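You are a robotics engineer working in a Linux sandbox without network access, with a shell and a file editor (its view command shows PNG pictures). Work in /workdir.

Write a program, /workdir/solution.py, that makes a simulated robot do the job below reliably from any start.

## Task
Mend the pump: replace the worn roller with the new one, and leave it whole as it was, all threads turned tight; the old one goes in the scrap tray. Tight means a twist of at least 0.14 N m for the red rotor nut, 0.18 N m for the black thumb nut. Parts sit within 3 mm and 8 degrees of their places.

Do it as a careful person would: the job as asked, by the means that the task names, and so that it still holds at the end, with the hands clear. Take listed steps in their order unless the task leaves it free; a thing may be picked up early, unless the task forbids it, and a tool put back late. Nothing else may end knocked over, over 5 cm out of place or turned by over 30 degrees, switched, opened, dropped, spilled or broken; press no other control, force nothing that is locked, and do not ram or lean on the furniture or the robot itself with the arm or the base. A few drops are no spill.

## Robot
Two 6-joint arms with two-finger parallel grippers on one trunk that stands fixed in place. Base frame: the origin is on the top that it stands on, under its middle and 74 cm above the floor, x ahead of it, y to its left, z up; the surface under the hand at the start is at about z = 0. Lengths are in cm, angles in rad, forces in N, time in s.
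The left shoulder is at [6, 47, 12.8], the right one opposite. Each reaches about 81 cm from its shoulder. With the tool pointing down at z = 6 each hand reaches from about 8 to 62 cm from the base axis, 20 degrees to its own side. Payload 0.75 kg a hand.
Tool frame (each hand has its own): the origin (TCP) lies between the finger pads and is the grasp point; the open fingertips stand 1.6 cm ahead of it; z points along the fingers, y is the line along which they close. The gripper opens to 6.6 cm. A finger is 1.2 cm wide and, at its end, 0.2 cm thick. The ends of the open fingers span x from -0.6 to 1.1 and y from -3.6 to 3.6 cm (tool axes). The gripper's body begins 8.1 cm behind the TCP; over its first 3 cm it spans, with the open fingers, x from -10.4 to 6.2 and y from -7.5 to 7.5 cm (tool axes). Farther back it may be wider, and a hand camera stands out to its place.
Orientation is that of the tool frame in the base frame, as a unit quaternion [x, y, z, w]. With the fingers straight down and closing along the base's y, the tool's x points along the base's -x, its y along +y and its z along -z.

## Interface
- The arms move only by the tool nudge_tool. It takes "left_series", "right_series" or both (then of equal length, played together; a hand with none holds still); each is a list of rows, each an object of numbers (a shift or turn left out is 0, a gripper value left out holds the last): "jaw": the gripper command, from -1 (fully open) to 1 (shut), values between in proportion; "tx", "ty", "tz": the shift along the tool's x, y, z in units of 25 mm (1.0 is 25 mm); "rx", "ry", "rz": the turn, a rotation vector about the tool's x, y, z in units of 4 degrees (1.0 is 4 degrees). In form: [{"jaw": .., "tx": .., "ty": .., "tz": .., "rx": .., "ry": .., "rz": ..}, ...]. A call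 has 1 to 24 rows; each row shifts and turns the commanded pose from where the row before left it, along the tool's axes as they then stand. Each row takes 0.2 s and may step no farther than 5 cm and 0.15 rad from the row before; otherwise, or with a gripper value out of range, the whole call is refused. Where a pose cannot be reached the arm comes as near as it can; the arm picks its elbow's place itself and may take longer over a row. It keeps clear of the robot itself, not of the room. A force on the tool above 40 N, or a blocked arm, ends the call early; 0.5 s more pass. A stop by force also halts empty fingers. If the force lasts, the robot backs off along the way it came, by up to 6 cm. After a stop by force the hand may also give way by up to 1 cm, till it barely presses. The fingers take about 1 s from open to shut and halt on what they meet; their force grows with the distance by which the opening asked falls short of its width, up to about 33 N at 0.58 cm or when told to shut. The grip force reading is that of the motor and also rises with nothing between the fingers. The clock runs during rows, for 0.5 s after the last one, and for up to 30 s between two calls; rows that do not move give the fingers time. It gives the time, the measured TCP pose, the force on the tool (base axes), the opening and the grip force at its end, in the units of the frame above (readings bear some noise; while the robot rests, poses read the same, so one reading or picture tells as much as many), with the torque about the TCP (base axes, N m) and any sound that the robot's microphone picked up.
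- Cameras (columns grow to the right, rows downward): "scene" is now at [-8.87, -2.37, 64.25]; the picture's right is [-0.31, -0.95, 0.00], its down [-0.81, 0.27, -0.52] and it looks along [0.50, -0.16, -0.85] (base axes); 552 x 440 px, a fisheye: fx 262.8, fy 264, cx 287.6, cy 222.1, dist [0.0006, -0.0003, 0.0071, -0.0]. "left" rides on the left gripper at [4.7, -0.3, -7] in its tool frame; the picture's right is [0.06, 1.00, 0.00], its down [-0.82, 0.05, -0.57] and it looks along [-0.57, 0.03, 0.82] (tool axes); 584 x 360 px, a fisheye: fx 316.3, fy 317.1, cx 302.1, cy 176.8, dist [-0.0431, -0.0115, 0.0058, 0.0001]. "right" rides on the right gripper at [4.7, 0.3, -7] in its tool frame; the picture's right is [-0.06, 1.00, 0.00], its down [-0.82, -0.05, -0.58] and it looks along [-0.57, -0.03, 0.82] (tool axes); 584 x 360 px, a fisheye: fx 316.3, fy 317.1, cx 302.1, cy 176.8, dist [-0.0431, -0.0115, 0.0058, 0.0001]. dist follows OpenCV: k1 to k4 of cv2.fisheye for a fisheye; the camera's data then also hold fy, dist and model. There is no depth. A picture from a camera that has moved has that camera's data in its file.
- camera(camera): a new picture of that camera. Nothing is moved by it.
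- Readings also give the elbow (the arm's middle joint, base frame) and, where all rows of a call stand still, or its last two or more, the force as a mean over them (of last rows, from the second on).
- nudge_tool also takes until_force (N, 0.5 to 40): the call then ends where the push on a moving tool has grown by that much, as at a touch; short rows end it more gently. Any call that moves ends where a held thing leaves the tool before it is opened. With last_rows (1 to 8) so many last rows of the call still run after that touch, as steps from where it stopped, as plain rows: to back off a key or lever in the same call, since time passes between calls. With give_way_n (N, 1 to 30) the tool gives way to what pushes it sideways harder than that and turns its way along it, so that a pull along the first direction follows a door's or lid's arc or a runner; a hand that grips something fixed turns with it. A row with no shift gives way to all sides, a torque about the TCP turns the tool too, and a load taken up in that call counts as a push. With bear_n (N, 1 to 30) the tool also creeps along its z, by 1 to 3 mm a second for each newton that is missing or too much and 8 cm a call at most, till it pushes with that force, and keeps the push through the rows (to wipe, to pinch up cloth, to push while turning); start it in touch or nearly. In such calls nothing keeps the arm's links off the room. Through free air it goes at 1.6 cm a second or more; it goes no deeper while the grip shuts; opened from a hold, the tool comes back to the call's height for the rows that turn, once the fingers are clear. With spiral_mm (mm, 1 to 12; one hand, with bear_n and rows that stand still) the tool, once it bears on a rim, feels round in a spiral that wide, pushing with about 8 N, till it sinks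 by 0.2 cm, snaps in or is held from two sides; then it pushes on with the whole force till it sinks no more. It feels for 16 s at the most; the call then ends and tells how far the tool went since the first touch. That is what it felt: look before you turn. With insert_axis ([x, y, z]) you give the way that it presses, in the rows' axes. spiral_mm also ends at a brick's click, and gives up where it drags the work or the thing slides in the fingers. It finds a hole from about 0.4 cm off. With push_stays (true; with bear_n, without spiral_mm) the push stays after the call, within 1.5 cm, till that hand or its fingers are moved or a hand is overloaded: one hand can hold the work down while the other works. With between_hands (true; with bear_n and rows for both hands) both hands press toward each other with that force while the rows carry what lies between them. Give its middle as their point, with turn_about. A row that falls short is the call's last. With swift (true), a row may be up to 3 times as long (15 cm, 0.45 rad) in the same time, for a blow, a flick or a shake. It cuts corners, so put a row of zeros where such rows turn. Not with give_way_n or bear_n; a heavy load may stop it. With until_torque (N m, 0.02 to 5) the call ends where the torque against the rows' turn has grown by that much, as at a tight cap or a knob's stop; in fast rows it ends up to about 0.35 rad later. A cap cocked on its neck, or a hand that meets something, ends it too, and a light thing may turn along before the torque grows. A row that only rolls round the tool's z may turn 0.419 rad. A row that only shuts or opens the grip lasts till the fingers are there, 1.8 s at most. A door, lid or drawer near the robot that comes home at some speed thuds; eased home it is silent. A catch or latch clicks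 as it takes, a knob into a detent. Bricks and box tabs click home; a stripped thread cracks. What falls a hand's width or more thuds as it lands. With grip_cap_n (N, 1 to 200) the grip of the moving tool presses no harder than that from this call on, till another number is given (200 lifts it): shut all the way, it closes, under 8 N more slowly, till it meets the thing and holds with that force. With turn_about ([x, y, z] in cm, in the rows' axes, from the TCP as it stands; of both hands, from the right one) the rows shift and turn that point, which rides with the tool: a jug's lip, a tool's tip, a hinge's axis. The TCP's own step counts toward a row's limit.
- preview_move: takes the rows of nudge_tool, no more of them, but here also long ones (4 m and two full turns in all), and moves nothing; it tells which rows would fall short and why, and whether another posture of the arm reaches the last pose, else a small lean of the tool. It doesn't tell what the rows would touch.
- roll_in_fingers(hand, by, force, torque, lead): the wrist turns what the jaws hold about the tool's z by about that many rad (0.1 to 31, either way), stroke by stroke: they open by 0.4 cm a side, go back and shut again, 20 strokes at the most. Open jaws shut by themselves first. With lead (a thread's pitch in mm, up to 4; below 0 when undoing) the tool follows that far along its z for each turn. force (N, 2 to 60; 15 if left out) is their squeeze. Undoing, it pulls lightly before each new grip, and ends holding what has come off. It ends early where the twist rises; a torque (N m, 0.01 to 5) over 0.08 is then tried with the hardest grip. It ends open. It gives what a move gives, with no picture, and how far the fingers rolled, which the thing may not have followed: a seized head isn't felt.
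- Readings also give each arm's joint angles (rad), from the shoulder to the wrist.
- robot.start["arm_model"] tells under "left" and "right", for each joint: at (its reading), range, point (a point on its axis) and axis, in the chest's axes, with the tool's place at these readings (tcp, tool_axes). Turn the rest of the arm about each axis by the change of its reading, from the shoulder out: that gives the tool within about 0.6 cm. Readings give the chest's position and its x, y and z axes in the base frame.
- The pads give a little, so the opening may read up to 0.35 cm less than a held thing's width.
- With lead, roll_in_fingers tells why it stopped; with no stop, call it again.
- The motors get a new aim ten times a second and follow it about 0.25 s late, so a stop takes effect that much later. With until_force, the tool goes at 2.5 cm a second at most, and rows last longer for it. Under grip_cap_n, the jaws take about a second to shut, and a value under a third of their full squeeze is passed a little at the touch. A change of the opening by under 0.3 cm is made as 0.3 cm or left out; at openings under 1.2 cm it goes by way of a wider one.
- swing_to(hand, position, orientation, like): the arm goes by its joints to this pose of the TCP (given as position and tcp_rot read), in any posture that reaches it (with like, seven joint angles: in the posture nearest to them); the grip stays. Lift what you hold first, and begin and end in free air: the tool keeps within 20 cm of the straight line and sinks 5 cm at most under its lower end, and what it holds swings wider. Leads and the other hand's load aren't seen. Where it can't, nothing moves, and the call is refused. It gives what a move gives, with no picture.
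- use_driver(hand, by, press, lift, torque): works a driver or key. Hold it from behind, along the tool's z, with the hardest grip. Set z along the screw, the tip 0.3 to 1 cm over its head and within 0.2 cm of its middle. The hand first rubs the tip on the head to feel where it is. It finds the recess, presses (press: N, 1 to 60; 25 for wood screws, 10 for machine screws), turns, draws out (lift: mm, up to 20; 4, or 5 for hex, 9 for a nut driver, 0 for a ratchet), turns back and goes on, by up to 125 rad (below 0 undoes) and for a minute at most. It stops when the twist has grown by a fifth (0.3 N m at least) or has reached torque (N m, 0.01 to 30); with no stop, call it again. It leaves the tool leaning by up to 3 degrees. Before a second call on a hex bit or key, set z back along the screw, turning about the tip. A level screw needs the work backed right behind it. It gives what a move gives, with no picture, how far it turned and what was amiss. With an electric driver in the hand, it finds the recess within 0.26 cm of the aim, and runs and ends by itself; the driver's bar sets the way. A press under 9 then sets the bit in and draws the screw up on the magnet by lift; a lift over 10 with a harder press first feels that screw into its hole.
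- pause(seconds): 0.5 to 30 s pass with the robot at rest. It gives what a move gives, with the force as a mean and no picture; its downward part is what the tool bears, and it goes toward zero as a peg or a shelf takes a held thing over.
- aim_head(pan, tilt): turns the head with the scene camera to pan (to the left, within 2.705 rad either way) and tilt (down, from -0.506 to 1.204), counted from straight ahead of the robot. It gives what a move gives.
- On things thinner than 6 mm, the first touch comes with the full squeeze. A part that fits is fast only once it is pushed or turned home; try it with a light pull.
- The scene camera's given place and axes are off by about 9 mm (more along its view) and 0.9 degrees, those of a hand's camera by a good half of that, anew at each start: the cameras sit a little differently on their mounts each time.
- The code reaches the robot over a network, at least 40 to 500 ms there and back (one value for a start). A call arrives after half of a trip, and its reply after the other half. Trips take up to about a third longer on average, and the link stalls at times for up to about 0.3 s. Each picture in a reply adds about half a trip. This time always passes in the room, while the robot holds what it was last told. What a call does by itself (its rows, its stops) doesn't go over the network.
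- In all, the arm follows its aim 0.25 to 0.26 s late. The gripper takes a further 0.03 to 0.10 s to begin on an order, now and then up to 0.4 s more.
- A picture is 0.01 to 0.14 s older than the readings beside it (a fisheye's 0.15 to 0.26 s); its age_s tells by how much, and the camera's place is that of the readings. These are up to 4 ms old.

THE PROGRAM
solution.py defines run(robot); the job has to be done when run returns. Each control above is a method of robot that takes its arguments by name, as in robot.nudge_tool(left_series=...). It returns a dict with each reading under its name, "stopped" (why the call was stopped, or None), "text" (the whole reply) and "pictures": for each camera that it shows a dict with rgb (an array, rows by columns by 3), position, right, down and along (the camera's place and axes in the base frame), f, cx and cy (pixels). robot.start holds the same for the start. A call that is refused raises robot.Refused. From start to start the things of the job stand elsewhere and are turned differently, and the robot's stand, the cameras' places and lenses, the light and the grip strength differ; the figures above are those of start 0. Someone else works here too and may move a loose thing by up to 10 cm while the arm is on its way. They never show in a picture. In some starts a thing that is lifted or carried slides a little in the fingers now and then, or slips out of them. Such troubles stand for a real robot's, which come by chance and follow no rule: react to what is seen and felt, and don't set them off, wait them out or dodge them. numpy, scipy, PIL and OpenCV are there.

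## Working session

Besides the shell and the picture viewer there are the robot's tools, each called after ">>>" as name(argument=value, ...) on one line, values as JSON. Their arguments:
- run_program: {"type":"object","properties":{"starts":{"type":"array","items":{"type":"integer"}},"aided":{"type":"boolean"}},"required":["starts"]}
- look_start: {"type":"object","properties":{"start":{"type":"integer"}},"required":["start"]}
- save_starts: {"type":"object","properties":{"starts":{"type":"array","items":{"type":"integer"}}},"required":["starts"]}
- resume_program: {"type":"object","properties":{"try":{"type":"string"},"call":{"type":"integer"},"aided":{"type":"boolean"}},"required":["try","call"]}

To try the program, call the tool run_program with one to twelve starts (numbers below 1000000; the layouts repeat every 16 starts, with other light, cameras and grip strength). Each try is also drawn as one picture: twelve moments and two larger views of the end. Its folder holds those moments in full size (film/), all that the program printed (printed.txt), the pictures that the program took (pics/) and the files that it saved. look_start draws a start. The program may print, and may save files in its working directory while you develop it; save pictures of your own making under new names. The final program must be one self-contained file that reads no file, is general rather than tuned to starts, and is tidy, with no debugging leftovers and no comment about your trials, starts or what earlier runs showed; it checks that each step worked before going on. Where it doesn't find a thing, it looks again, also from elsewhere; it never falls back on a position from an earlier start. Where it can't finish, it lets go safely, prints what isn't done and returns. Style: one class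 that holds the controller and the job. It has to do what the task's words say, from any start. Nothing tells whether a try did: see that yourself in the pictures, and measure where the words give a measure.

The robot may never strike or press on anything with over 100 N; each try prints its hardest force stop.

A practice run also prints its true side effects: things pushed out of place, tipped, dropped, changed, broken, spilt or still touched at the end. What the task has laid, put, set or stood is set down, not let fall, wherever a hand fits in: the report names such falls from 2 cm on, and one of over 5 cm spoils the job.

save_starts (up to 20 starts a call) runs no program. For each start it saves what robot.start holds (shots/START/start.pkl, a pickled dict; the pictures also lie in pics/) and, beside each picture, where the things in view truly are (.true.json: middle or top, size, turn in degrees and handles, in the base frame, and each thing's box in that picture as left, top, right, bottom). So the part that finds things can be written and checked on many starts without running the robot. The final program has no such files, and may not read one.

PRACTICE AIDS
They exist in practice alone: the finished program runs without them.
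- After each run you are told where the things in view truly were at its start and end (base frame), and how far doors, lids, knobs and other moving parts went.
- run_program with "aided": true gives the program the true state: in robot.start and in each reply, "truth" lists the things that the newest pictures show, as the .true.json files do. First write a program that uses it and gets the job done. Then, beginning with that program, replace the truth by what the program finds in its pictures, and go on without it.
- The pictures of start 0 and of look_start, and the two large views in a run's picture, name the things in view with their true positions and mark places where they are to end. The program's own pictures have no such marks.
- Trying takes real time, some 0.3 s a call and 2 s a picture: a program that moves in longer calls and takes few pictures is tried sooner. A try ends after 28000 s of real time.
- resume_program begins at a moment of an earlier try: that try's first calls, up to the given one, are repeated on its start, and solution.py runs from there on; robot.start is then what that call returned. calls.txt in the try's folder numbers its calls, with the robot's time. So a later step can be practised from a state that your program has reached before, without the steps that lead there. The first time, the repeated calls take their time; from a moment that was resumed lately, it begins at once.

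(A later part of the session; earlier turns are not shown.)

View /workdir/view/a.png

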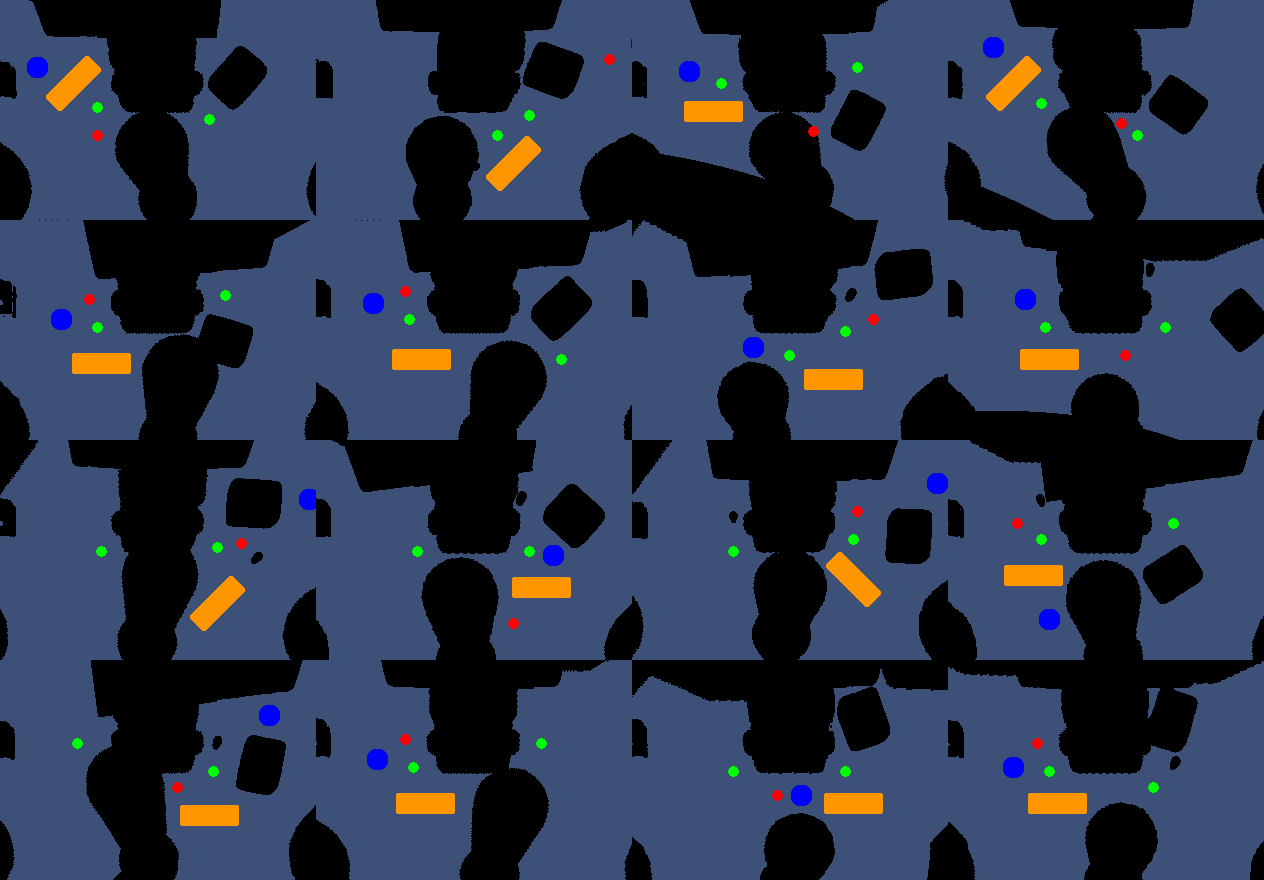

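```bash
cd /workdir; wc -l src/*.py dev/hooks.py; cat src/a_geom.py src/b_vision.py
```

```text
  143 src/a_geom.py
  371 src/b_vision.py
   97 src/c_parts.py
  389 src/d_ctrl.py
  576 src/e_job.py
   59 dev/hooks.py
 1635 total
"""Mends the dosing pump: takes it apart, swaps the worn roller for the new one, builds it up again.

Lengths are in cm. Unless said otherwise a pose is a 4 x 4 matrix in the pump's frame, whose origin
lies on the bench under the rotor, with y along the guard and z up. The arms' readings are some
degrees off, so the hand cameras keep measuring the pump, and a filter learns each arm's errors.
"""
from types import SimpleNamespace

import cv2
import numpy as np
from scipy.ndimage import binary_fill_holes
from scipy.spatial.transform import Rotation

HANDS = ("left", "right")
UP = np.array([0.0, 0.0, 1.0])


# ---------------------------------------------------------------- poses and kinematics

def rot(vector):
    return cv2.Rodrigues(np.array(vector, float))[0]


def rotvec(matrix):
    return Rotation.from_matrix(matrix).as_rotvec()


def pose(place=(0, 0, 0), turn=(0, 0, 0)):
    """A pose from a place and a rotation vector or matrix."""
    result = np.eye(4)
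    result[:3, :3] = turn if np.ndim(turn) == 2 else rot(turn)
    result[:3, 3] = place
    return result


def twist(step):
    return pose(step[:3], step[3:])


def untwist(frame):
    return np.r_[frame[:3, 3], rotvec(frame[:3, :3])]


def inv(frame):
    return pose(-frame[:3, :3].T @ frame[:3, 3], frame[:3, :3].T)


def apply(frame, points):
    return np.asarray(points, float) @ frame[:3, :3].T + frame[:3, 3]


def shifted(frame, offset):
    return pose(offset) @ frame


def raised(frame, height):
    return shifted(frame, UP * height)


def gap(start, goal):
    """The shift and the turn that lead from one pose to another, in the outer axes."""
    return np.r_[goal[:3, 3] - start[:3, 3], rotvec(goal[:3, :3] @ start[:3, :3].T)]


def moved(frame, step):
    return pose(frame[:3, 3] + step[:3], rot(step[3:]) @ frame[:3, :3])


def rolled(tool, angle):
    return tool @ pose(turn=UP * angle)


def pointing_down(place, yaw=0.0, lean=0.0):
    """A tool pose. At yaw 0 the camera faces ahead; lean tips the fingers away from the camera."""
    return pose(place, rot(UP * yaw) @ rot([0, -lean, 0]) @ np.diag([-1.0, 1.0, -1.0]))


def yaw_of(tool):
    return np.arctan2(-tool[0, 1], tool[1, 1])


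def heading(frame):
    return np.arctan2(frame[1, 0] - frame[0, 1], frame[0, 0] + frame[1, 1])


def tilt(frame):
    return np.arccos(np.clip(frame[2, 2], -1, 1))


def apart(first, second):
    return np.linalg.norm(first[:2, 3] - second[:2, 3])


def scatter(*sizes):
    """The covariance of a twist with these standard deviations."""
    return np.diag(sizes) ** 2


def wrapped(angle, period=2 * np.pi):
    return (angle + period / 2) % period - period / 2


def unit(vectors):
    return vectors / (np.linalg.norm(vectors, axis=-1, keepdims=True) + 1e-12)


JOINTS = [0, 1, 3, 4, 5, 6]


def make_chain(model, chest):
    tool = Rotation.from_matrix(np.array(model["tool_axes"]).T).as_matrix()
    return SimpleNamespace(
        zero=np.array(model["at"])[JOINTS], limits=np.array(model["range"])[JOINTS],
        points=np.array(model["point"])[JOINTS] + chest, axes=unit(np.array(model["axis"])[JOINTS]),
        tool=pose(np.array(model["tcp"]) + chest, tool), sense=np.sign(tool[:, 2] @ model["axis"][6]))


def forward(chain, angles):
    """The tool's pose in the base frame and its Jacobian."""
    turn, shift, axes, points = np.eye(3), np.zeros(3), [], []
    for axis, point, angle in zip(chain.axes, chain.points, angles - chain.zero):
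        axes.append(turn @ axis)
        points.append(turn @ point + shift)
        turn = turn @ rot(axis * angle)
        shift = points[-1] - turn @ point
    tool = pose(shift, turn) @ chain.tool
    return tool, np.vstack([np.cross(axes, tool[:3, 3] - np.array(points)).T, np.transpose(axes)])


def inverse(chain, goal, angles, least_bend=0.24):
    """Joint angles near the given ones for a pose, elbow up, and by how much they miss it."""
    weights = np.array([1, 1, 1, 20, 20, 20])
    low = np.r_[np.maximum(chain.limits[:5, 0], [-9, -9, least_bend, -9, -9]), -9]
    high = np.r_[chain.limits[:5, 1], 9]
    for _ in range(40):
        tool, jacobian = forward(chain, angles)
        error, jacobian = weights * gap(tool, goal), weights[:, None] * jacobian
        if np.linalg.norm(error) < 1e-3:
            break
        step = jacobian.T @ np.linalg.solve(jacobian @ jacobian.T + 0.05 * np.eye(6), error)
        angles = np.clip(angles + step * min(1, 0.4 / np.abs(step).max()), low, high)
    return angles, np.linalg.norm(error)


# ---------------------------------------------------------------- pictures

def make_view(picture):
    axes = np.array([picture["right"], picture["down"], picture["along"]]).T
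    rgb = np.asarray(picture["rgb"], np.float32)
    return SimpleNamespace(
        rgb=cv2.GaussianBlur(rgb, (0, 0), 0.7), hidden=np.zeros(rgb.shape[:2], np.uint8),
        given=pose(picture["position"], Rotation.from_matrix(axes).as_matrix()),
        focal=np.array([picture["f"], picture["fy"]]), centre=np.array([picture["cx"], picture["cy"]]),
        lens=np.r_[np.array(picture["dist"])[::-1], 1.0])


def project(view, points):
    """Pixels of points in the camera's frame."""
    side = np.maximum(np.hypot(points[..., 0], points[..., 1]), 1e-9)
    angle = np.arctan2(side, points[..., 2])
    bent = angle * np.polyval(view.lens, np.minimum(angle, 1.5) ** 2)
    return points[..., :2] * (bent / side)[..., None] * view.focal + view.centre


def rays(view, pixels):
    """Directions of pixels in the camera's frame."""
    flat = (np.asarray(pixels, float) - view.centre) / view.focal
    bent = np.maximum(np.linalg.norm(flat, axis=-1), 1e-9)
    angle = bent
    for _ in range(8):
        angle = bent / np.polyval(view.lens, angle ** 2)
    return np.concatenate([flat * (np.sin(angle) / bent)[..., None], np.cos(angle)[..., None]], -1)


def pixels_of(view, points):
    return project(view, apply(inv(view.camera), points))


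def at_height(view, pixels, height):
    way = rays(view, pixels) @ view.camera[:3, :3].T
    return view.camera[:3, 3] + way * ((height - view.camera[2, 3]) / np.minimum(way[..., 2:], -1e-3))


def sample(image, pixels):
    grid = np.asarray(pixels, np.float32).reshape(len(pixels), -1, 2)
    values = cv2.remap(image, grid[..., 0], grid[..., 1], cv2.INTER_LINEAR, borderMode=cv2.BORDER_REPLICATE)
    return values.reshape(pixels.shape[:-1] + image.shape[2:])


def in_sight(view, pixels):
    height, width = view.hidden.shape
    inside = (pixels > 4).all(-1) & (pixels < [width - 5, height - 5]).all(-1)
    return inside & (sample(view.hidden, pixels) == 0)


def hide(view, points):
    """Marks the hull of some points (camera frame) as covered."""
    pixels = np.clip(project(view, points), -2000, 2000)
    hull = cv2.convexHull(np.round(pixels).astype(np.int32))
    cv2.fillPoly(view.hidden, [hull], 255)
    cv2.polylines(view.hidden, [hull], True, 255, 7)


def without(view, solids, place=np.eye(4)):
    """The same picture with these solids marked as covered."""
    view = SimpleNamespace(**{**vars(view), "hidden": view.hidden.copy()})
    for solid in solids:
        hide(view, apply(inv(view.camera) @ place, corners([solid])))
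    return view


# What tells a part from its surroundings: weights of the shares of red, green and blue, and of brightness.
CUES = {"amber": (3, 0, -3, 0), "steel": (8, 0, -8, 0), "blue": (-2, -2, 4, 0), "red": (3, -3, 0, 0),
        "not red": (-3, 3, 0, 0), "light": (0, 0, 0, 1), "dark": (0, 0, 0, -1)}


def contrast(colour, inner, outer):
    """How well two colours suit the inside and the outside of an edge."""
    if colour == "any":
        return np.linalg.norm(np.log((inner + 10) / (outer + 10)), axis=-1)
    totals = inner.sum(-1, keepdims=True) + 30, outer.sum(-1, keepdims=True) + 30
    return np.concatenate([inner / totals[0] - outer / totals[1], np.log(totals[0] / totals[1])], -1) @ CUES[colour]


# ---------------------------------------------------------------- shapes and their outlines

def slab(half, corner, bottom, top, colour=None, at=(0, 0), **details):
    """An upright prism with round corners; one without a colour only hides what lies behind it.

    weight is how far its outline is trusted, bevel the radius of its top edge, and an arc (half an
    angle) makes a cylinder a piece of a wall 1 cm thick.
    """
    return SimpleNamespace(**{"weight": 1.0, "bevel": 0.0, "arc": None, **details}, half=np.array(half, float),
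                           corner=corner, bottom=bottom, top=top, colour=colour, at=np.array(at, float))


def cylinder(radius, bottom, top, colour=None, at=(0, 0), **details):
    return slab((radius, radius), radius, bottom, top, colour, at, **details)


def set_at(solids, place, trust=1.0):
    return [SimpleNamespace(**{**vars(solid), "at": solid.at + place[:2], "bottom": solid.bottom + place[2],
                               "top": solid.top + place[2], "weight": solid.weight * trust}) for solid in solids]


def rim(solid):
    """Points round a solid's plan, and their outward normals."""
    core = solid.half - solid.corner
    count = 8 if core.any() else int(np.clip(8 * solid.corner + 2, 3, 12)) * 4
    angles = ((np.arange(count) + 0.5) * 2 / count - 1) * (solid.arc or np.pi)
    normals = [np.c_[np.cos(angles), np.sin(angles)]]
    points = [normals[0] * solid.corner + np.sign(normals[0]) * core]
    for axis in np.flatnonzero(core):
        along = np.linspace(-1, 1, int(4.5 * core[axis]) + 2)[:, None] * core * np.eye(2)[axis]
        for normal in (np.eye(2)[1 - axis], -np.eye(2)[1 - axis]):
            points.append(along + normal * solid.half)
            normals.append(np.tile(normal, (len(along), 1)))
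    return np.vstack(points) + solid.at, np.vstack(normals)


def corners(solids):
    plans = [(rim(solid)[0], z) for solid in solids for z in (solid.bottom, solid.top)]
    return np.vstack([np.c_[plan, np.full(len(plan), z)] for plan, z in plans])


def plan_distance(solid, points):
    offsets = points[..., :2] - solid.at
    beyond = np.linalg.norm(np.maximum(np.abs(offsets) - (solid.half - solid.corner), 0), axis=-1) - solid.corner
    if solid.arc is None:
        return beyond
    bearing = np.abs(np.arctan2(offsets[..., 1], offsets[..., 0]))
    return np.maximum(np.abs(beyond + 0.5) - 0.5, (bearing - solid.arc) * solid.corner)


def distance(solid, points):
    return np.maximum(plan_distance(solid, points), np.maximum(points[:, 2] - solid.top, solid.bottom - points[:, 2]))


def covers(solid, eye, points):
    """Whether a solid stands between the eye and each point."""
    if solid.top - solid.bottom < 0.1:
        return np.zeros(len(points), bool)
    way = points - eye
    drop = np.where(np.abs(way[:, 2:]) < 1e-6, 1e-6, way[:, 2:])
    ends = np.clip(np.sort((np.array([solid.bottom + 0.03, solid.top - 0.03]) - eye[2]) / drop, axis=1), 0, 1)
    parts = ends[:, :1] + (ends[:, 1:] - ends[:, :1]) * np.linspace(0, 1, 14)
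    near = plan_distance(solid, eye + parts[..., None] * way[:, None]).min(1) < 0.08
    return near & (ends[:, 1] > ends[:, 0])


def silhouette(solid, eye):
    """Points on a solid's outline, with their tangents and outward directions."""
    plan, normals = rim(solid)
    facing = ((eye[:2] - plan) * normals).sum(1) > 0
    upper, lower = facing != (eye[2] > solid.top), (facing != (eye[2] < solid.bottom)) & (not solid.bevel)
    if solid.top == solid.bottom:
        upper, lower = np.full(len(plan), eye[2] > solid.top), np.zeros(len(plan), bool)
    rows = np.r_[np.flatnonzero(upper), np.flatnonzero(lower)]
    side = np.repeat([1.0, -1.0], [upper.sum(), lower.sum()])
    points = np.c_[plan[rows], np.where(side > 0, solid.top, solid.bottom)]
    tangents = np.c_[-normals[rows, 1], normals[rows, 0], 0 * side]
    diagonal = np.c_[normals[rows], side * (solid.top > solid.bottom)]
    outward = unit(np.cross(tangents, points - eye))
    outward *= np.sign((outward * diagonal).sum(1))[:, None]
    points += solid.bevel * (outward - diagonal)
    away = np.linalg.norm(eye[:2] - solid.at)
    if np.all(solid.half == solid.corner) and not solid.arc and solid.top - solid.bottom > 1 and away > solid.corner + 0.5:
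        heights = np.arange(solid.bottom + 0.25, solid.top - 0.2, max(0.2, (solid.top - solid.bottom) / 14))
        for angle in np.arctan2(*(eye[:2] - solid.at)[::-1]) + np.array([-1, 1]) * np.arccos(solid.corner / away):
            normal = np.array([np.cos(angle), np.sin(angle), 0])
            points = np.vstack([points, np.r_[solid.at, 0] + solid.corner * normal + heights[:, None] * UP])
            tangents = np.vstack([tangents, np.tile(UP, (len(heights), 1))])
            outward = np.vstack([outward, np.tile(normal, (len(heights), 1))])
    return points, tangents, outward


def outline(solids, eye):
    """The visible outline of solids: points, tangents, outward directions, colours and weights."""
    found = []
    for solid in solids:
        if solid.colour:
            points, tangents, outward = silhouette(solid, eye)
            each = np.ones(len(points))
            found.append((points, tangents, outward, np.full(len(points), solid.colour), solid.weight * each,
                          len(found) * each))
    *columns, owners = [np.concatenate(column) for column in zip(*found)]
    seen = np.ones(len(owners), bool)
    for index, solid in enumerate(sorted(solids, key=lambda solid: not solid.colour)):
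        seen &= (owners == index) | ~covers(solid, eye, columns[0])
    return [column[seen] for column in columns]


FINGER_TIP = np.array([[0.83, 0.0, 1.608], [-0.144, -0.011, 1.591]])
FINGER_INNER_EDGE = np.array([FINGER_TIP[1], [-2.193, 0.565, -4.0]])
FINGER_OUTER_EDGE = np.array([[0.83, 0.205, 1.608], [1.653, 1.98, -2.5]])


def on_finger(points, side, opening):
    return (np.asarray(points) + [0, opening / 2, 0]) * [1, side, 1]


def finger_outline(opening):
    found = []
    for side in (-1, 1):
        for ends, parts, outward in ((FINGER_TIP, np.linspace(0.2, 0.8, 6), [0, -1, 1]),
                                     (FINGER_INNER_EDGE, np.linspace(0.05, 1, 24), [-1, -1, 0]),
                                     (FINGER_OUTER_EDGE, np.linspace(0.08, 0.85, 20), [1, 1, 1])):
            start, end = on_finger(ends, side, opening)
            each = np.ones((len(parts), 1))
            found.append((start + parts[:, None] * (end - start), each * (end - start),
                          each * outward * [1, side, 1], np.full(len(parts), "dark"), each[:, 0]))
    return [np.concatenate(column) for column in zip(*found)]


# ---------------------------------------------------------------- fitting outlines to pictures

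def lay_out(view, edges, placed):
    """Pixels and outward normals of an outline whose frame is placed so in the camera's."""
    points, tangents, outward = edges[:3]
    pixels, along, out = (project(view, apply(placed, points + 0.01 * step)) for step in (0, tangents, outward))
    normals = unit((along - pixels)[:, ::-1] * [1, -1])
    return pixels, normals * np.sign((normals * (out - pixels)).sum(1))[:, None]


def seek_edges(view, pixels, normals, colours, reach):
    """How far along each normal the part's colour ends, and whether it does within reach."""
    steps = np.arange(-reach - 3, reach + 3.1, 0.5)
    line = pixels[:, None] + steps[:, None] * normals[:, None]
    across = (normals[:, ::-1] * [1, -1])[:, None]
    rgb = sum(sample(view.rgb, line + side * across) for side in (-1.2, 0, 1.2)) / 3
    slope = np.linalg.norm(rgb[:, 6:-4] - rgb[:, 4:-6], axis=-1)
    fall, steps = np.zeros((len(pixels), len(steps) - 12)), steps[6:-6]
    for colour in set(colours):
        fall[colours == colour] = contrast(colour, rgb[colours == colour, 1:-11], rgb[colours == colour, 11:-1])
    before, here, after = slope[:, :-2], slope[:, 1:-1], slope[:, 2:]
    score = ((here >= before) & (here > after) & (fall > 0.15)) * np.minimum(fall, 0.8) * np.sqrt(here)
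    score = score * np.exp(-(steps / reach) ** 2)
    offsets = steps + 0.25 * (before - after) / np.minimum(before - 2 * here + after, -1e-6)
    return offsets[np.arange(len(pixels)), score.argmax(1)], score.max(1) > 0


def agreement(view, edges, pixels, normals):
    """How well each of several layouts (second axis) of an outline lies on its colours."""
    score = 0
    for colour in set(edges[3]):
        mine = edges[3] == colour
        inner, outer = (sample(view.rgb, pixels[mine] + side * normals[mine]) for side in (-2, 2))
        fall = np.clip(contrast(colour, inner, outer), 0, 0.5) * (sample(view.hidden, pixels[mine]) == 0)
        score = score + edges[4][mine] @ fall
    return score


def slide(view, edges, placed, span):
    """The rays to an outline's middle, as expected and where it lies best within span pixels."""
    pixels, normals = lay_out(view, edges, placed)
    shifts = np.mgrid[-span:span + 1:2, -span:span + 1:2].reshape(2, -1).T
    score = agreement(view, edges, pixels[:, None] + shifts, normals[:, None])
    middle = np.median(pixels, 0)
    return rays(view, middle), rays(view, middle + shifts[np.argmax(score)])


def fit(view, edges_from, expected, spread, start=None, reaches=(8, 5, 3, 2)):
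    """Fits a frame's pose in the camera's to the picture.

    edges_from gives the frame's outline from an eye; expected and spread (a covariance of a twist in
    that frame) are what is known beforehand. The result's share is the part of the outline that fits.
    """
    placed = expected if start is None else start
    known = np.linalg.inv(spread)
    result = SimpleNamespace(placed=expected, spread=spread, count=0, share=0.0)
    for reach in reaches:
        edges = edges_from(inv(placed)[:3, 3])
        pixels, normals = lay_out(view, edges, placed)
        seen = np.flatnonzero(in_sight(view, pixels))
        if len(seen) < 8:
            return result
        offsets, found = seek_edges(view, pixels[seen], normals[seen], edges[3][seen], reach)
        used = seen[found]
        points, normals = edges[0][used], normals[used]
        targets = pixels[used] + offsets[found, None] * normals
        for _ in range(4):
            now = project(view, apply(placed, points))
            misses = ((targets - now) * normals).sum(1)
            slopes = np.stack([((project(view, apply(placed, points + step)) - now) * normals).sum(1) * 1e4
                               for step in np.eye(3) * 1e-4], 1)
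            jacobian = np.c_[slopes, np.cross(points, slopes)]
            weights = edges[4][used] / (1 + edges[4][used] * (misses / max(0.7, reach / 3)) ** 2) ** 2
            information = known + jacobian.T @ (weights[:, None] * jacobian)
            pull = jacobian.T @ (weights * misses) + known @ untwist(inv(placed) @ expected)
            placed = placed @ twist(np.linalg.solve(information, pull))
    good = edges[4][used] * misses ** 2 < 1.2
    result = SimpleNamespace(placed=placed, spread=np.linalg.inv(information), count=int(good.sum()),
                             share=good.sum() / len(seen))
    result.debug = (pixels[seen], pixels[used][good])  # DEV
    return result


def match(view, solids, expected, spread, span=0, starts=()):
    """Fits a part's pose in the pump's frame, from the expected one and from other likely starts."""
    to_camera, fits = inv(view.camera), []
    for start in [expected, *starts]:
        start = to_camera @ start
        if span:
            before, after = slide(view, outline(solids, inv(start)[:3, 3]), start, span)
            start = shifted(start, np.linalg.norm(start[:3, 3]) * (after - before))
        fits.append(fit(view, lambda eye: outline(solids, eye), to_camera @ expected, spread, start, (6, 4, 3, 2)))
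    best = max(fits, key=lambda found: found.count)
    best.place = view.camera @ best.placed
    return best


# ---------------------------------------------------------------- the bench seen from above

CELL = 0.25
GRID = np.stack(np.meshgrid(np.arange(-34, 26, CELL), np.arange(-42, 42, CELL), indexing="ij"), -1)
BENCH_RGB = np.array([95.0, 120.0, 143.0])


def grown(mask, cells):
    return cv2.dilate(mask.astype(np.uint8), np.ones((3, 3), np.uint8), iterations=cells) > 0


def bench_map(view, height):
    """Masks over GRID, at this height, of what is in sight and of the colours there."""
    points = apply(inv(view.camera), np.dstack([GRID, np.full(GRID.shape[:2], height)]))
    pixels = project(view, points)
    seen = in_sight(view, pixels) & (points[..., 2] > 0.4 * np.linalg.norm(points, axis=-1))
    rgb = sample(view.rgb, pixels)
    lit = rgb[seen & (GRID[..., 0] < 14) & (rgb.sum(-1) > 150) & (rgb[..., 2] > 1.12 * rgb[..., 0])]
    if len(lit) > 200:
        rgb = rgb * BENCH_RGB / np.median(lit, 0)
    total = rgb.sum(-1) + 30
    cold, warm, light = (rgb[..., 2] - rgb[..., 0]) / total, (rgb[..., 0] - rgb[..., 1]) / total, total / 388
    masks = {"bench": (cold > 0.07) & (cold < 0.22) & (light > 0.35), "black": (light < 0.5) & (np.abs(cold) < 0.07),
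             "red": warm > 0.24, "blue": cold > 0.27, "white": (np.abs(cold) < 0.06) & (light > 0.7),
             "amber": (cold < -0.1) & (cold > -0.34) & (warm < 0.2), "yellow": (cold < -0.34) & (warm < 0.22),
             "brown": (cold < -0.1) & (cold > -0.38) & (warm > 0.09) & (warm < 0.24), "seen": seen}
    nuts = ~grown(~grown(masks["black"] | masks["red"], 4), 4)
    masks["white"] &= ~grown(nuts, 1)
    masks["brown"] &= ~grown(masks["red"], 3)
    return {name: mask & seen for name, mask in masks.items()}


def patches(masks, colour, area):
    """The poses of patches of a colour that have about this area, with y along their length."""
    mask = grown(~grown(~binary_fill_holes(grown(masks[colour], 2)), 3), 1)
    count, labels = cv2.connectedComponents(mask.astype(np.uint8))
    found = []
    for label in range(1, count):
        patch = labels == label
        if not 0.3 < patch.sum() * CELL ** 2 / area < 3.2:
            continue
        spreads, axes = np.linalg.eigh(np.cov(GRID[patch].T))
        around = grown(patch, 6) & ~grown(patch, 3)
        alone = masks["bench"][around].sum() >= 0.3 * masks["seen"][around].sum()
        if spreads[1] < 0.4 * area + 0.5 and (alone or colour not in ("white", "black")):
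            found.append(pose([*GRID[patch].mean(0), 0], UP * np.arctan2(-axes[0, 1], axes[1, 1])))
    return found


def leaflet_foot(masks):
    """The pose of the leaflet's foot behind the pump, with x toward its back."""
    pale = masks["seen"] & ~masks["bench"] & ~masks["yellow"]
    behind = np.ones(GRID.shape[:2], bool)
    for cells in range(3, 24):
        behind &= np.roll(pale, -cells, 0)
    points = GRID[masks["bench"] & behind & np.roll(masks["white"], -4, 0) & (GRID[..., 0] > 5) & (GRID[..., 0] < 20)]
    if len(points) < 20:
        return None
    lines = [(slope, x) for slope in np.linspace(-0.3, 0.3, 31) for x in np.arange(5, 20, 0.25)]
    near = [np.abs(points[:, 0] - x - slope * points[:, 1]) < 0.5 for slope, x in lines]
    points = points[max(near, key=np.sum)]
    slope, x = np.polyfit(points[:, 1], points[:, 0], 1)
    return pose([x, 0, 0], -UP * np.arctan(slope))
```

```bash
cd /workdir; cat src/c_parts.py; cat dev/hooks.py; cat dev/mk.sh; cat dev/e1.py
```

```text
# ---------------------------------------------------------------- the pump and its parts

POSTS = (np.array([0.0, 6.0]), np.array([0.0, -6.0]))
PIN_CIRCLE = 1.9
PINS = [PIN_CIRCLE * np.array([np.cos(angle), np.sin(angle)]) for angle in np.arange(4) * np.pi / 2]
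FRAME = [slab((5.5, 7.5), 0.25, -0.25, 5.0, "steel", weight=0.4, bevel=0.25),
         slab((1.2, 9.9), 0.1, 0.0, 0.4), cylinder(4.0, 5.0, 8.4, "dark", arc=0.98, weight=0.5),
         cylinder(2.8, 5.0, 6.2), cylinder(2.75, 6.2, 8.4), cylinder(0.3, 8.4, 10.3)]
for post in POSTS:
    FRAME += [cylinder(0.7, 5.0, 11.3, at=post), cylinder(0.3, 11.3, 13.1, at=post)]
TRAY = [slab((4.25, 5.5), 0.8, 0.0, 2.8)]
TRAY_FLOOR = 0.4
THREAD = 0.6
PITCH = 0.1
ANY_YAW = np.radians(np.arange(-180, 180, 15))


def make_part(name, solids, colour, width, seat, **details):
    """A part, with its origin under its middle.

    It first meets its pin entry above its seat. The TCP takes it grip above its origin and ahead
    beyond its axis. It looks the same when turned by period (0 if round), and is then gripped at one
    of yaws. A nut is tight from the twist tight on.
    """
    return SimpleNamespace(**{"ahead": 0.0, "period": 0.0, "yaws": ANY_YAW, "tight": None, **details},
                           name=name, solids=solids, colour=colour, width=width, seat=pose(seat), place=pose(seat),
                           height=max(solid.top for solid in solids), area=3.3 * np.prod(solids[0].half), state="fitted")


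def make_nut(name, colour, seat, tight):
    head, insert = ("red", "not red") if colour == "red" else ("dark", "light")
    solids = [cylinder(1.33, 0.6, 1.8, head, weight=0.12), cylinder(0.8, 0.0, 0.6),
              cylinder(0.8, 1.8, 1.8, insert), cylinder(0.31, 1.8, 1.8, "dark", weight=0.5)]
    return make_part(name, solids, colour, 2.7, seat, entry=1.0, grip=2.25, tight=tight)


def make_roller(name, colour):
    solids = [cylinder(0.85, 0.03, 2.14, "any"), cylinder(0.82, 2.2, 2.2, "any", weight=0.5),
              cylinder(0.36, 2.12, 2.12, "dark")]
    return make_part(name, solids, colour, 1.7, (0, 0, 6.2), entry=2.9, grip=2.5, ahead=0.25)


def make_parts():
    parts = [make_nut("left thumb nut", "black", (*POSTS[0], 12.1), 0.18),
             make_nut("right thumb nut", "black", (*POSTS[1], 12.1), 0.18),
             make_part("guard", [slab((2.69, 7.49), 0.8, 0.0, 0.78, "amber")], "amber", 5.4, (0, 0, 11.3),
                       entry=1.8, grip=1.6, ahead=0.2, period=np.pi, yaws=np.radians([-90, 90])),
             make_nut("rotor nut", "red", (0, 0, 9.3), 0.14),
             make_part("disc", [cylinder(2.71, 0.0, 0.8, "blue")], "blue", 5.4, (0, 0, 8.5),
                       entry=1.8, grip=1.75, ahead=0.2, period=np.pi / 2, yaws=np.radians([-135, -45, 45, 135])),
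             make_roller("worn roller", "brown"), make_roller("new roller", "white")]
    parts[-1].state, parts[-1].place = "loose", None
    return {part.name: part for part in parts}


def grasp_at(part, place, yaw, lean=0.0):
    """The tool's pose to take an upright part, with the yaw counted from the part's."""
    tip = pointing_down(place[:3, 3] + UP * (part.grip - 1.6), heading(place) + yaw, lean)
    return tip @ pose([-part.ahead, 0, -1.6])


def rotor_solids(bare=None):
    """The rollers and pins in the rotor's frame; one pin may be bare."""
    solids = [cylinder(0.75, 6.2, 8.5), cylinder(0.3, 8.5, 10.3)]
    for index, pin in enumerate(PINS):
        solids.append(cylinder(0.2, 9.1, 9.1, "any", pin, weight=0.5))
        if index == bare:
            solids.append(cylinder(0.28, 6.2, 9.0, "any", pin))
        else:
            solids += [cylinder(0.85, 6.2, 8.4, at=pin), cylinder(0.28, 8.4, 9.0, at=pin),
                       cylinder(0.85, 8.4, 8.4, "any", pin, weight=0.5), cylinder(0.43, 8.4, 8.4, "any", pin, weight=0.5)]
    return solids


def hole_yaw(view, disc):
    """By how much, within an eighth of a turn, the pin holes are turned from a disc's axes."""
    angles = np.arange(120) * 2 * np.pi / 120
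    rings = np.stack([np.c_[radius * np.cos(angles), radius * np.sin(angles), np.full(120, 0.8)]
                      for radius in PIN_CIRCLE + np.linspace(-0.35, 0.35, 7)], 1)
    colours = np.log(sample(view.rgb, pixels_of(view, apply(disc, rings))) + 10)
    face = np.median(colours[(np.arange(120)[:, None] + np.arange(-14, 15)) % 120], axis=(1, 2))
    holes = np.clip(np.linalg.norm(colours - face[:, None], axis=-1) - 0.06, 0, 0.12).sum(1)
    return np.angle(holes @ np.exp(4j * angles)) / 4


def gripper_points(opening):
    """Points on the fingers, the gripper's body, its bracket and the wrist, in the tool's frame."""
    points = [[x, side * min(opening / 2 + y, 7.5), 1.6 - back] for side in (-1, 1) for back in (0, 1, 2, 3.5, 5, 7)
              for x in (-0.2 - 0.37 * back, 0.9 + 0.3 * back) for y in (0.1 * back, 0.3 + 0.6 * back)]
    for z in (-8.1, -11.0):
        points += [[x, y, z] for x in np.linspace(-4, 6.2, 7) for y in np.linspace(-7.5, 7.5, 9)]
        points += [[x, y, z] for x in np.linspace(-10.4, -5.5, 4) for y in np.linspace(-4, 4, 5)]
    points += [[x, y, -6.0] for x in (3.2, 6.2) for y in (-2, 0, 2)]
    points += [[5 * np.cos(angle), 5 * np.sin(angle), z] for angle in np.arange(8) * np.pi / 4 for z in (-15, -19, -23)]
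    return np.array(points)

# ---- DEV hooks
import pickle, traceback, time
np.set_printoptions(precision=2, suppress=True, linewidth=200)
_SKIP=('time','left_','right_','chest','head pan','left joints allow','right joints allow')
def _note(self,*a,view=None,fit=None):
    if view is not None and fit is not None and hasattr(fit,'debug') and hasattr(view,'index'):
        self.log[view.index].setdefault('fits',[]).append(fit.debug)
        self.log[view.index]['camera_after']=None
    if view is not None and hasattr(view,'index'): a=a+(f'#{view.index}',)
    print(f'[{self.ncall}]',*a,file=self.out,flush=True)
def _keep(self,view):
    view.index=len(self.log)
    self.log.append(dict(pic=self._pic,view=view,tag=self.tag,states={n:(p.state,p.place) for n,p in self.parts.items()},errors=self.errors.copy(),reading={k:v for k,v in self.reading.items() if k not in('pictures','truth','text','arm_model')},truth=self._truth,holds={h:(a.holds,a.grasp) for h,a in self.arms.items()}))
class Spy:
    def __init__(s,robot): s._r=robot; s.m=None; s.start=robot.start; s.Refused=robot.Refused
    def __getattr__(s,k):
        f=getattr(s._r,k)
        def g(**kw):
            r=f(**kw); m=s.m; m.ncall+=1
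            if k=='camera': m._pic=r['pictures'][kw['camera']]; m._truth=r.get('truth'); return r
            ex=' | '.join(l for l in r['text'].split('\n') if not l.startswith(_SKIP))
            h=kw.get('hand') or ('left' if 'left_series' in kw else 'right')
            opts={a:b for a,b in kw.items() if not a.endswith('_series') and a!='hand'}
            if k!='swing_to' and h+'_position' in r and (opts or ex.split('stops so far')[0] or r['stopped'] or m.loud):
                m.reading=r
                m.note('  >',k,h,opts,'t',r['time'],'at',m.tool(h)[:3,3],'F',r[h+'_ft_force'],'Tz',r[h+'_torque'][2],'w',r[h+'_gripper_width'],r[h+'_grasp_force'],'roll',r[h+'_joint angles'][6],'lead',np.round(1000*(m.aim(h)-m.angles(h))).astype(int) if m.arms[h].command is not None else None,(r['stopped'] or ex.split('stops so far')[0])[:230])
            return r
        return g
PumpMender.note=_note; PumpMender.keep=_keep
def dev_run(robot,job):
    spy=Spy(robot); m=PumpMender(spy); spy.m=m; m.out=open('out.txt','w'); m.log=[]; m.ncall=getattr(m,'ncall',0); m.tag=''; m.loud=False; m.aided='truth' in robot.start
    try: job(m)
    except Exception: traceback.print_exc(file=m.out); print(traceback.format_exc()[-600:])
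    finally:
        checkpoint(m,'end')
        for e in m.log:
            v=e.pop('view'); e['camera']=getattr(v,'camera',None); e['tool']=getattr(v,'tool',None); e['hand']=getattr(v,'hand','scene'); e['hidden']=np.packbits(v.hidden>0); e['rgb']=e['pic']['rgb']
        pickle.dump(m.log,open('log.pkl','wb')); m.note('errors',m.errors[:3],np.degrees(m.errors[3:11]),m.errors[11:14],np.degrees(m.errors[17:25]),m.errors[25:28],'leads',[np.round(1000*a.leads).astype(int).tolist() for a in m.arms.values()]); m.out.close()
def truth(m,*names):
    T=m.robot.camera(camera='scene').get('truth') or []
    for t in T:
        if 'centre' in t and any(n in t['name'] for n in names): m.note('   TRUE',t['name'],np.array(t['centre'])-np.r_[np.round((m.errors[:2]-[29.7,3])/5)*5+[29.7,3],0],'yaw',t['yaw'],'tilt',t['tilt'],t['size'],t['foot_top_z'])
import base64, zlib
def checkpoint(m,name):
    st={k:v for k,v in vars(m).items() if k not in('robot','reading','out','log','_pic','_truth')}
    open(f'state_{name}.txt','w').write(base64.b64encode(zlib.compress(pickle.dumps(st))).decode()); m.note('CHECKPOINT',name,'after call',m.ncall)
_init=PumpMender.__init__
def _init2(self,robot):
    if 'STATE' in globals():
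        self.robot=robot; self.reading=robot.start; vars(self).update(pickle.loads(zlib.decompress(base64.b64decode(STATE))))
    else: _init(self,robot)
PumpMender.__init__=_init2

def _done(self,left):
    self.left=left; checkpoint(self,f'{left:02d}')
PumpMender.step_done=_done
_steps=PumpMender.steps
PumpMender.steps=lambda self:_steps(self)[-getattr(self,'left',99):] if getattr(self,'left',99) else []
cd /workdir; cat src/[a-z]_*.py dev/hooks.py dev/$1.py > solution.py
if [ -n "$2" ]; then echo "STATE='$(cat $2)'" >> solution.py; fi
python3 -c "import ast;ast.parse(open('/workdir/solution.py').read())"
def run(robot): dev_run(robot,lambda m:m.mend())
```

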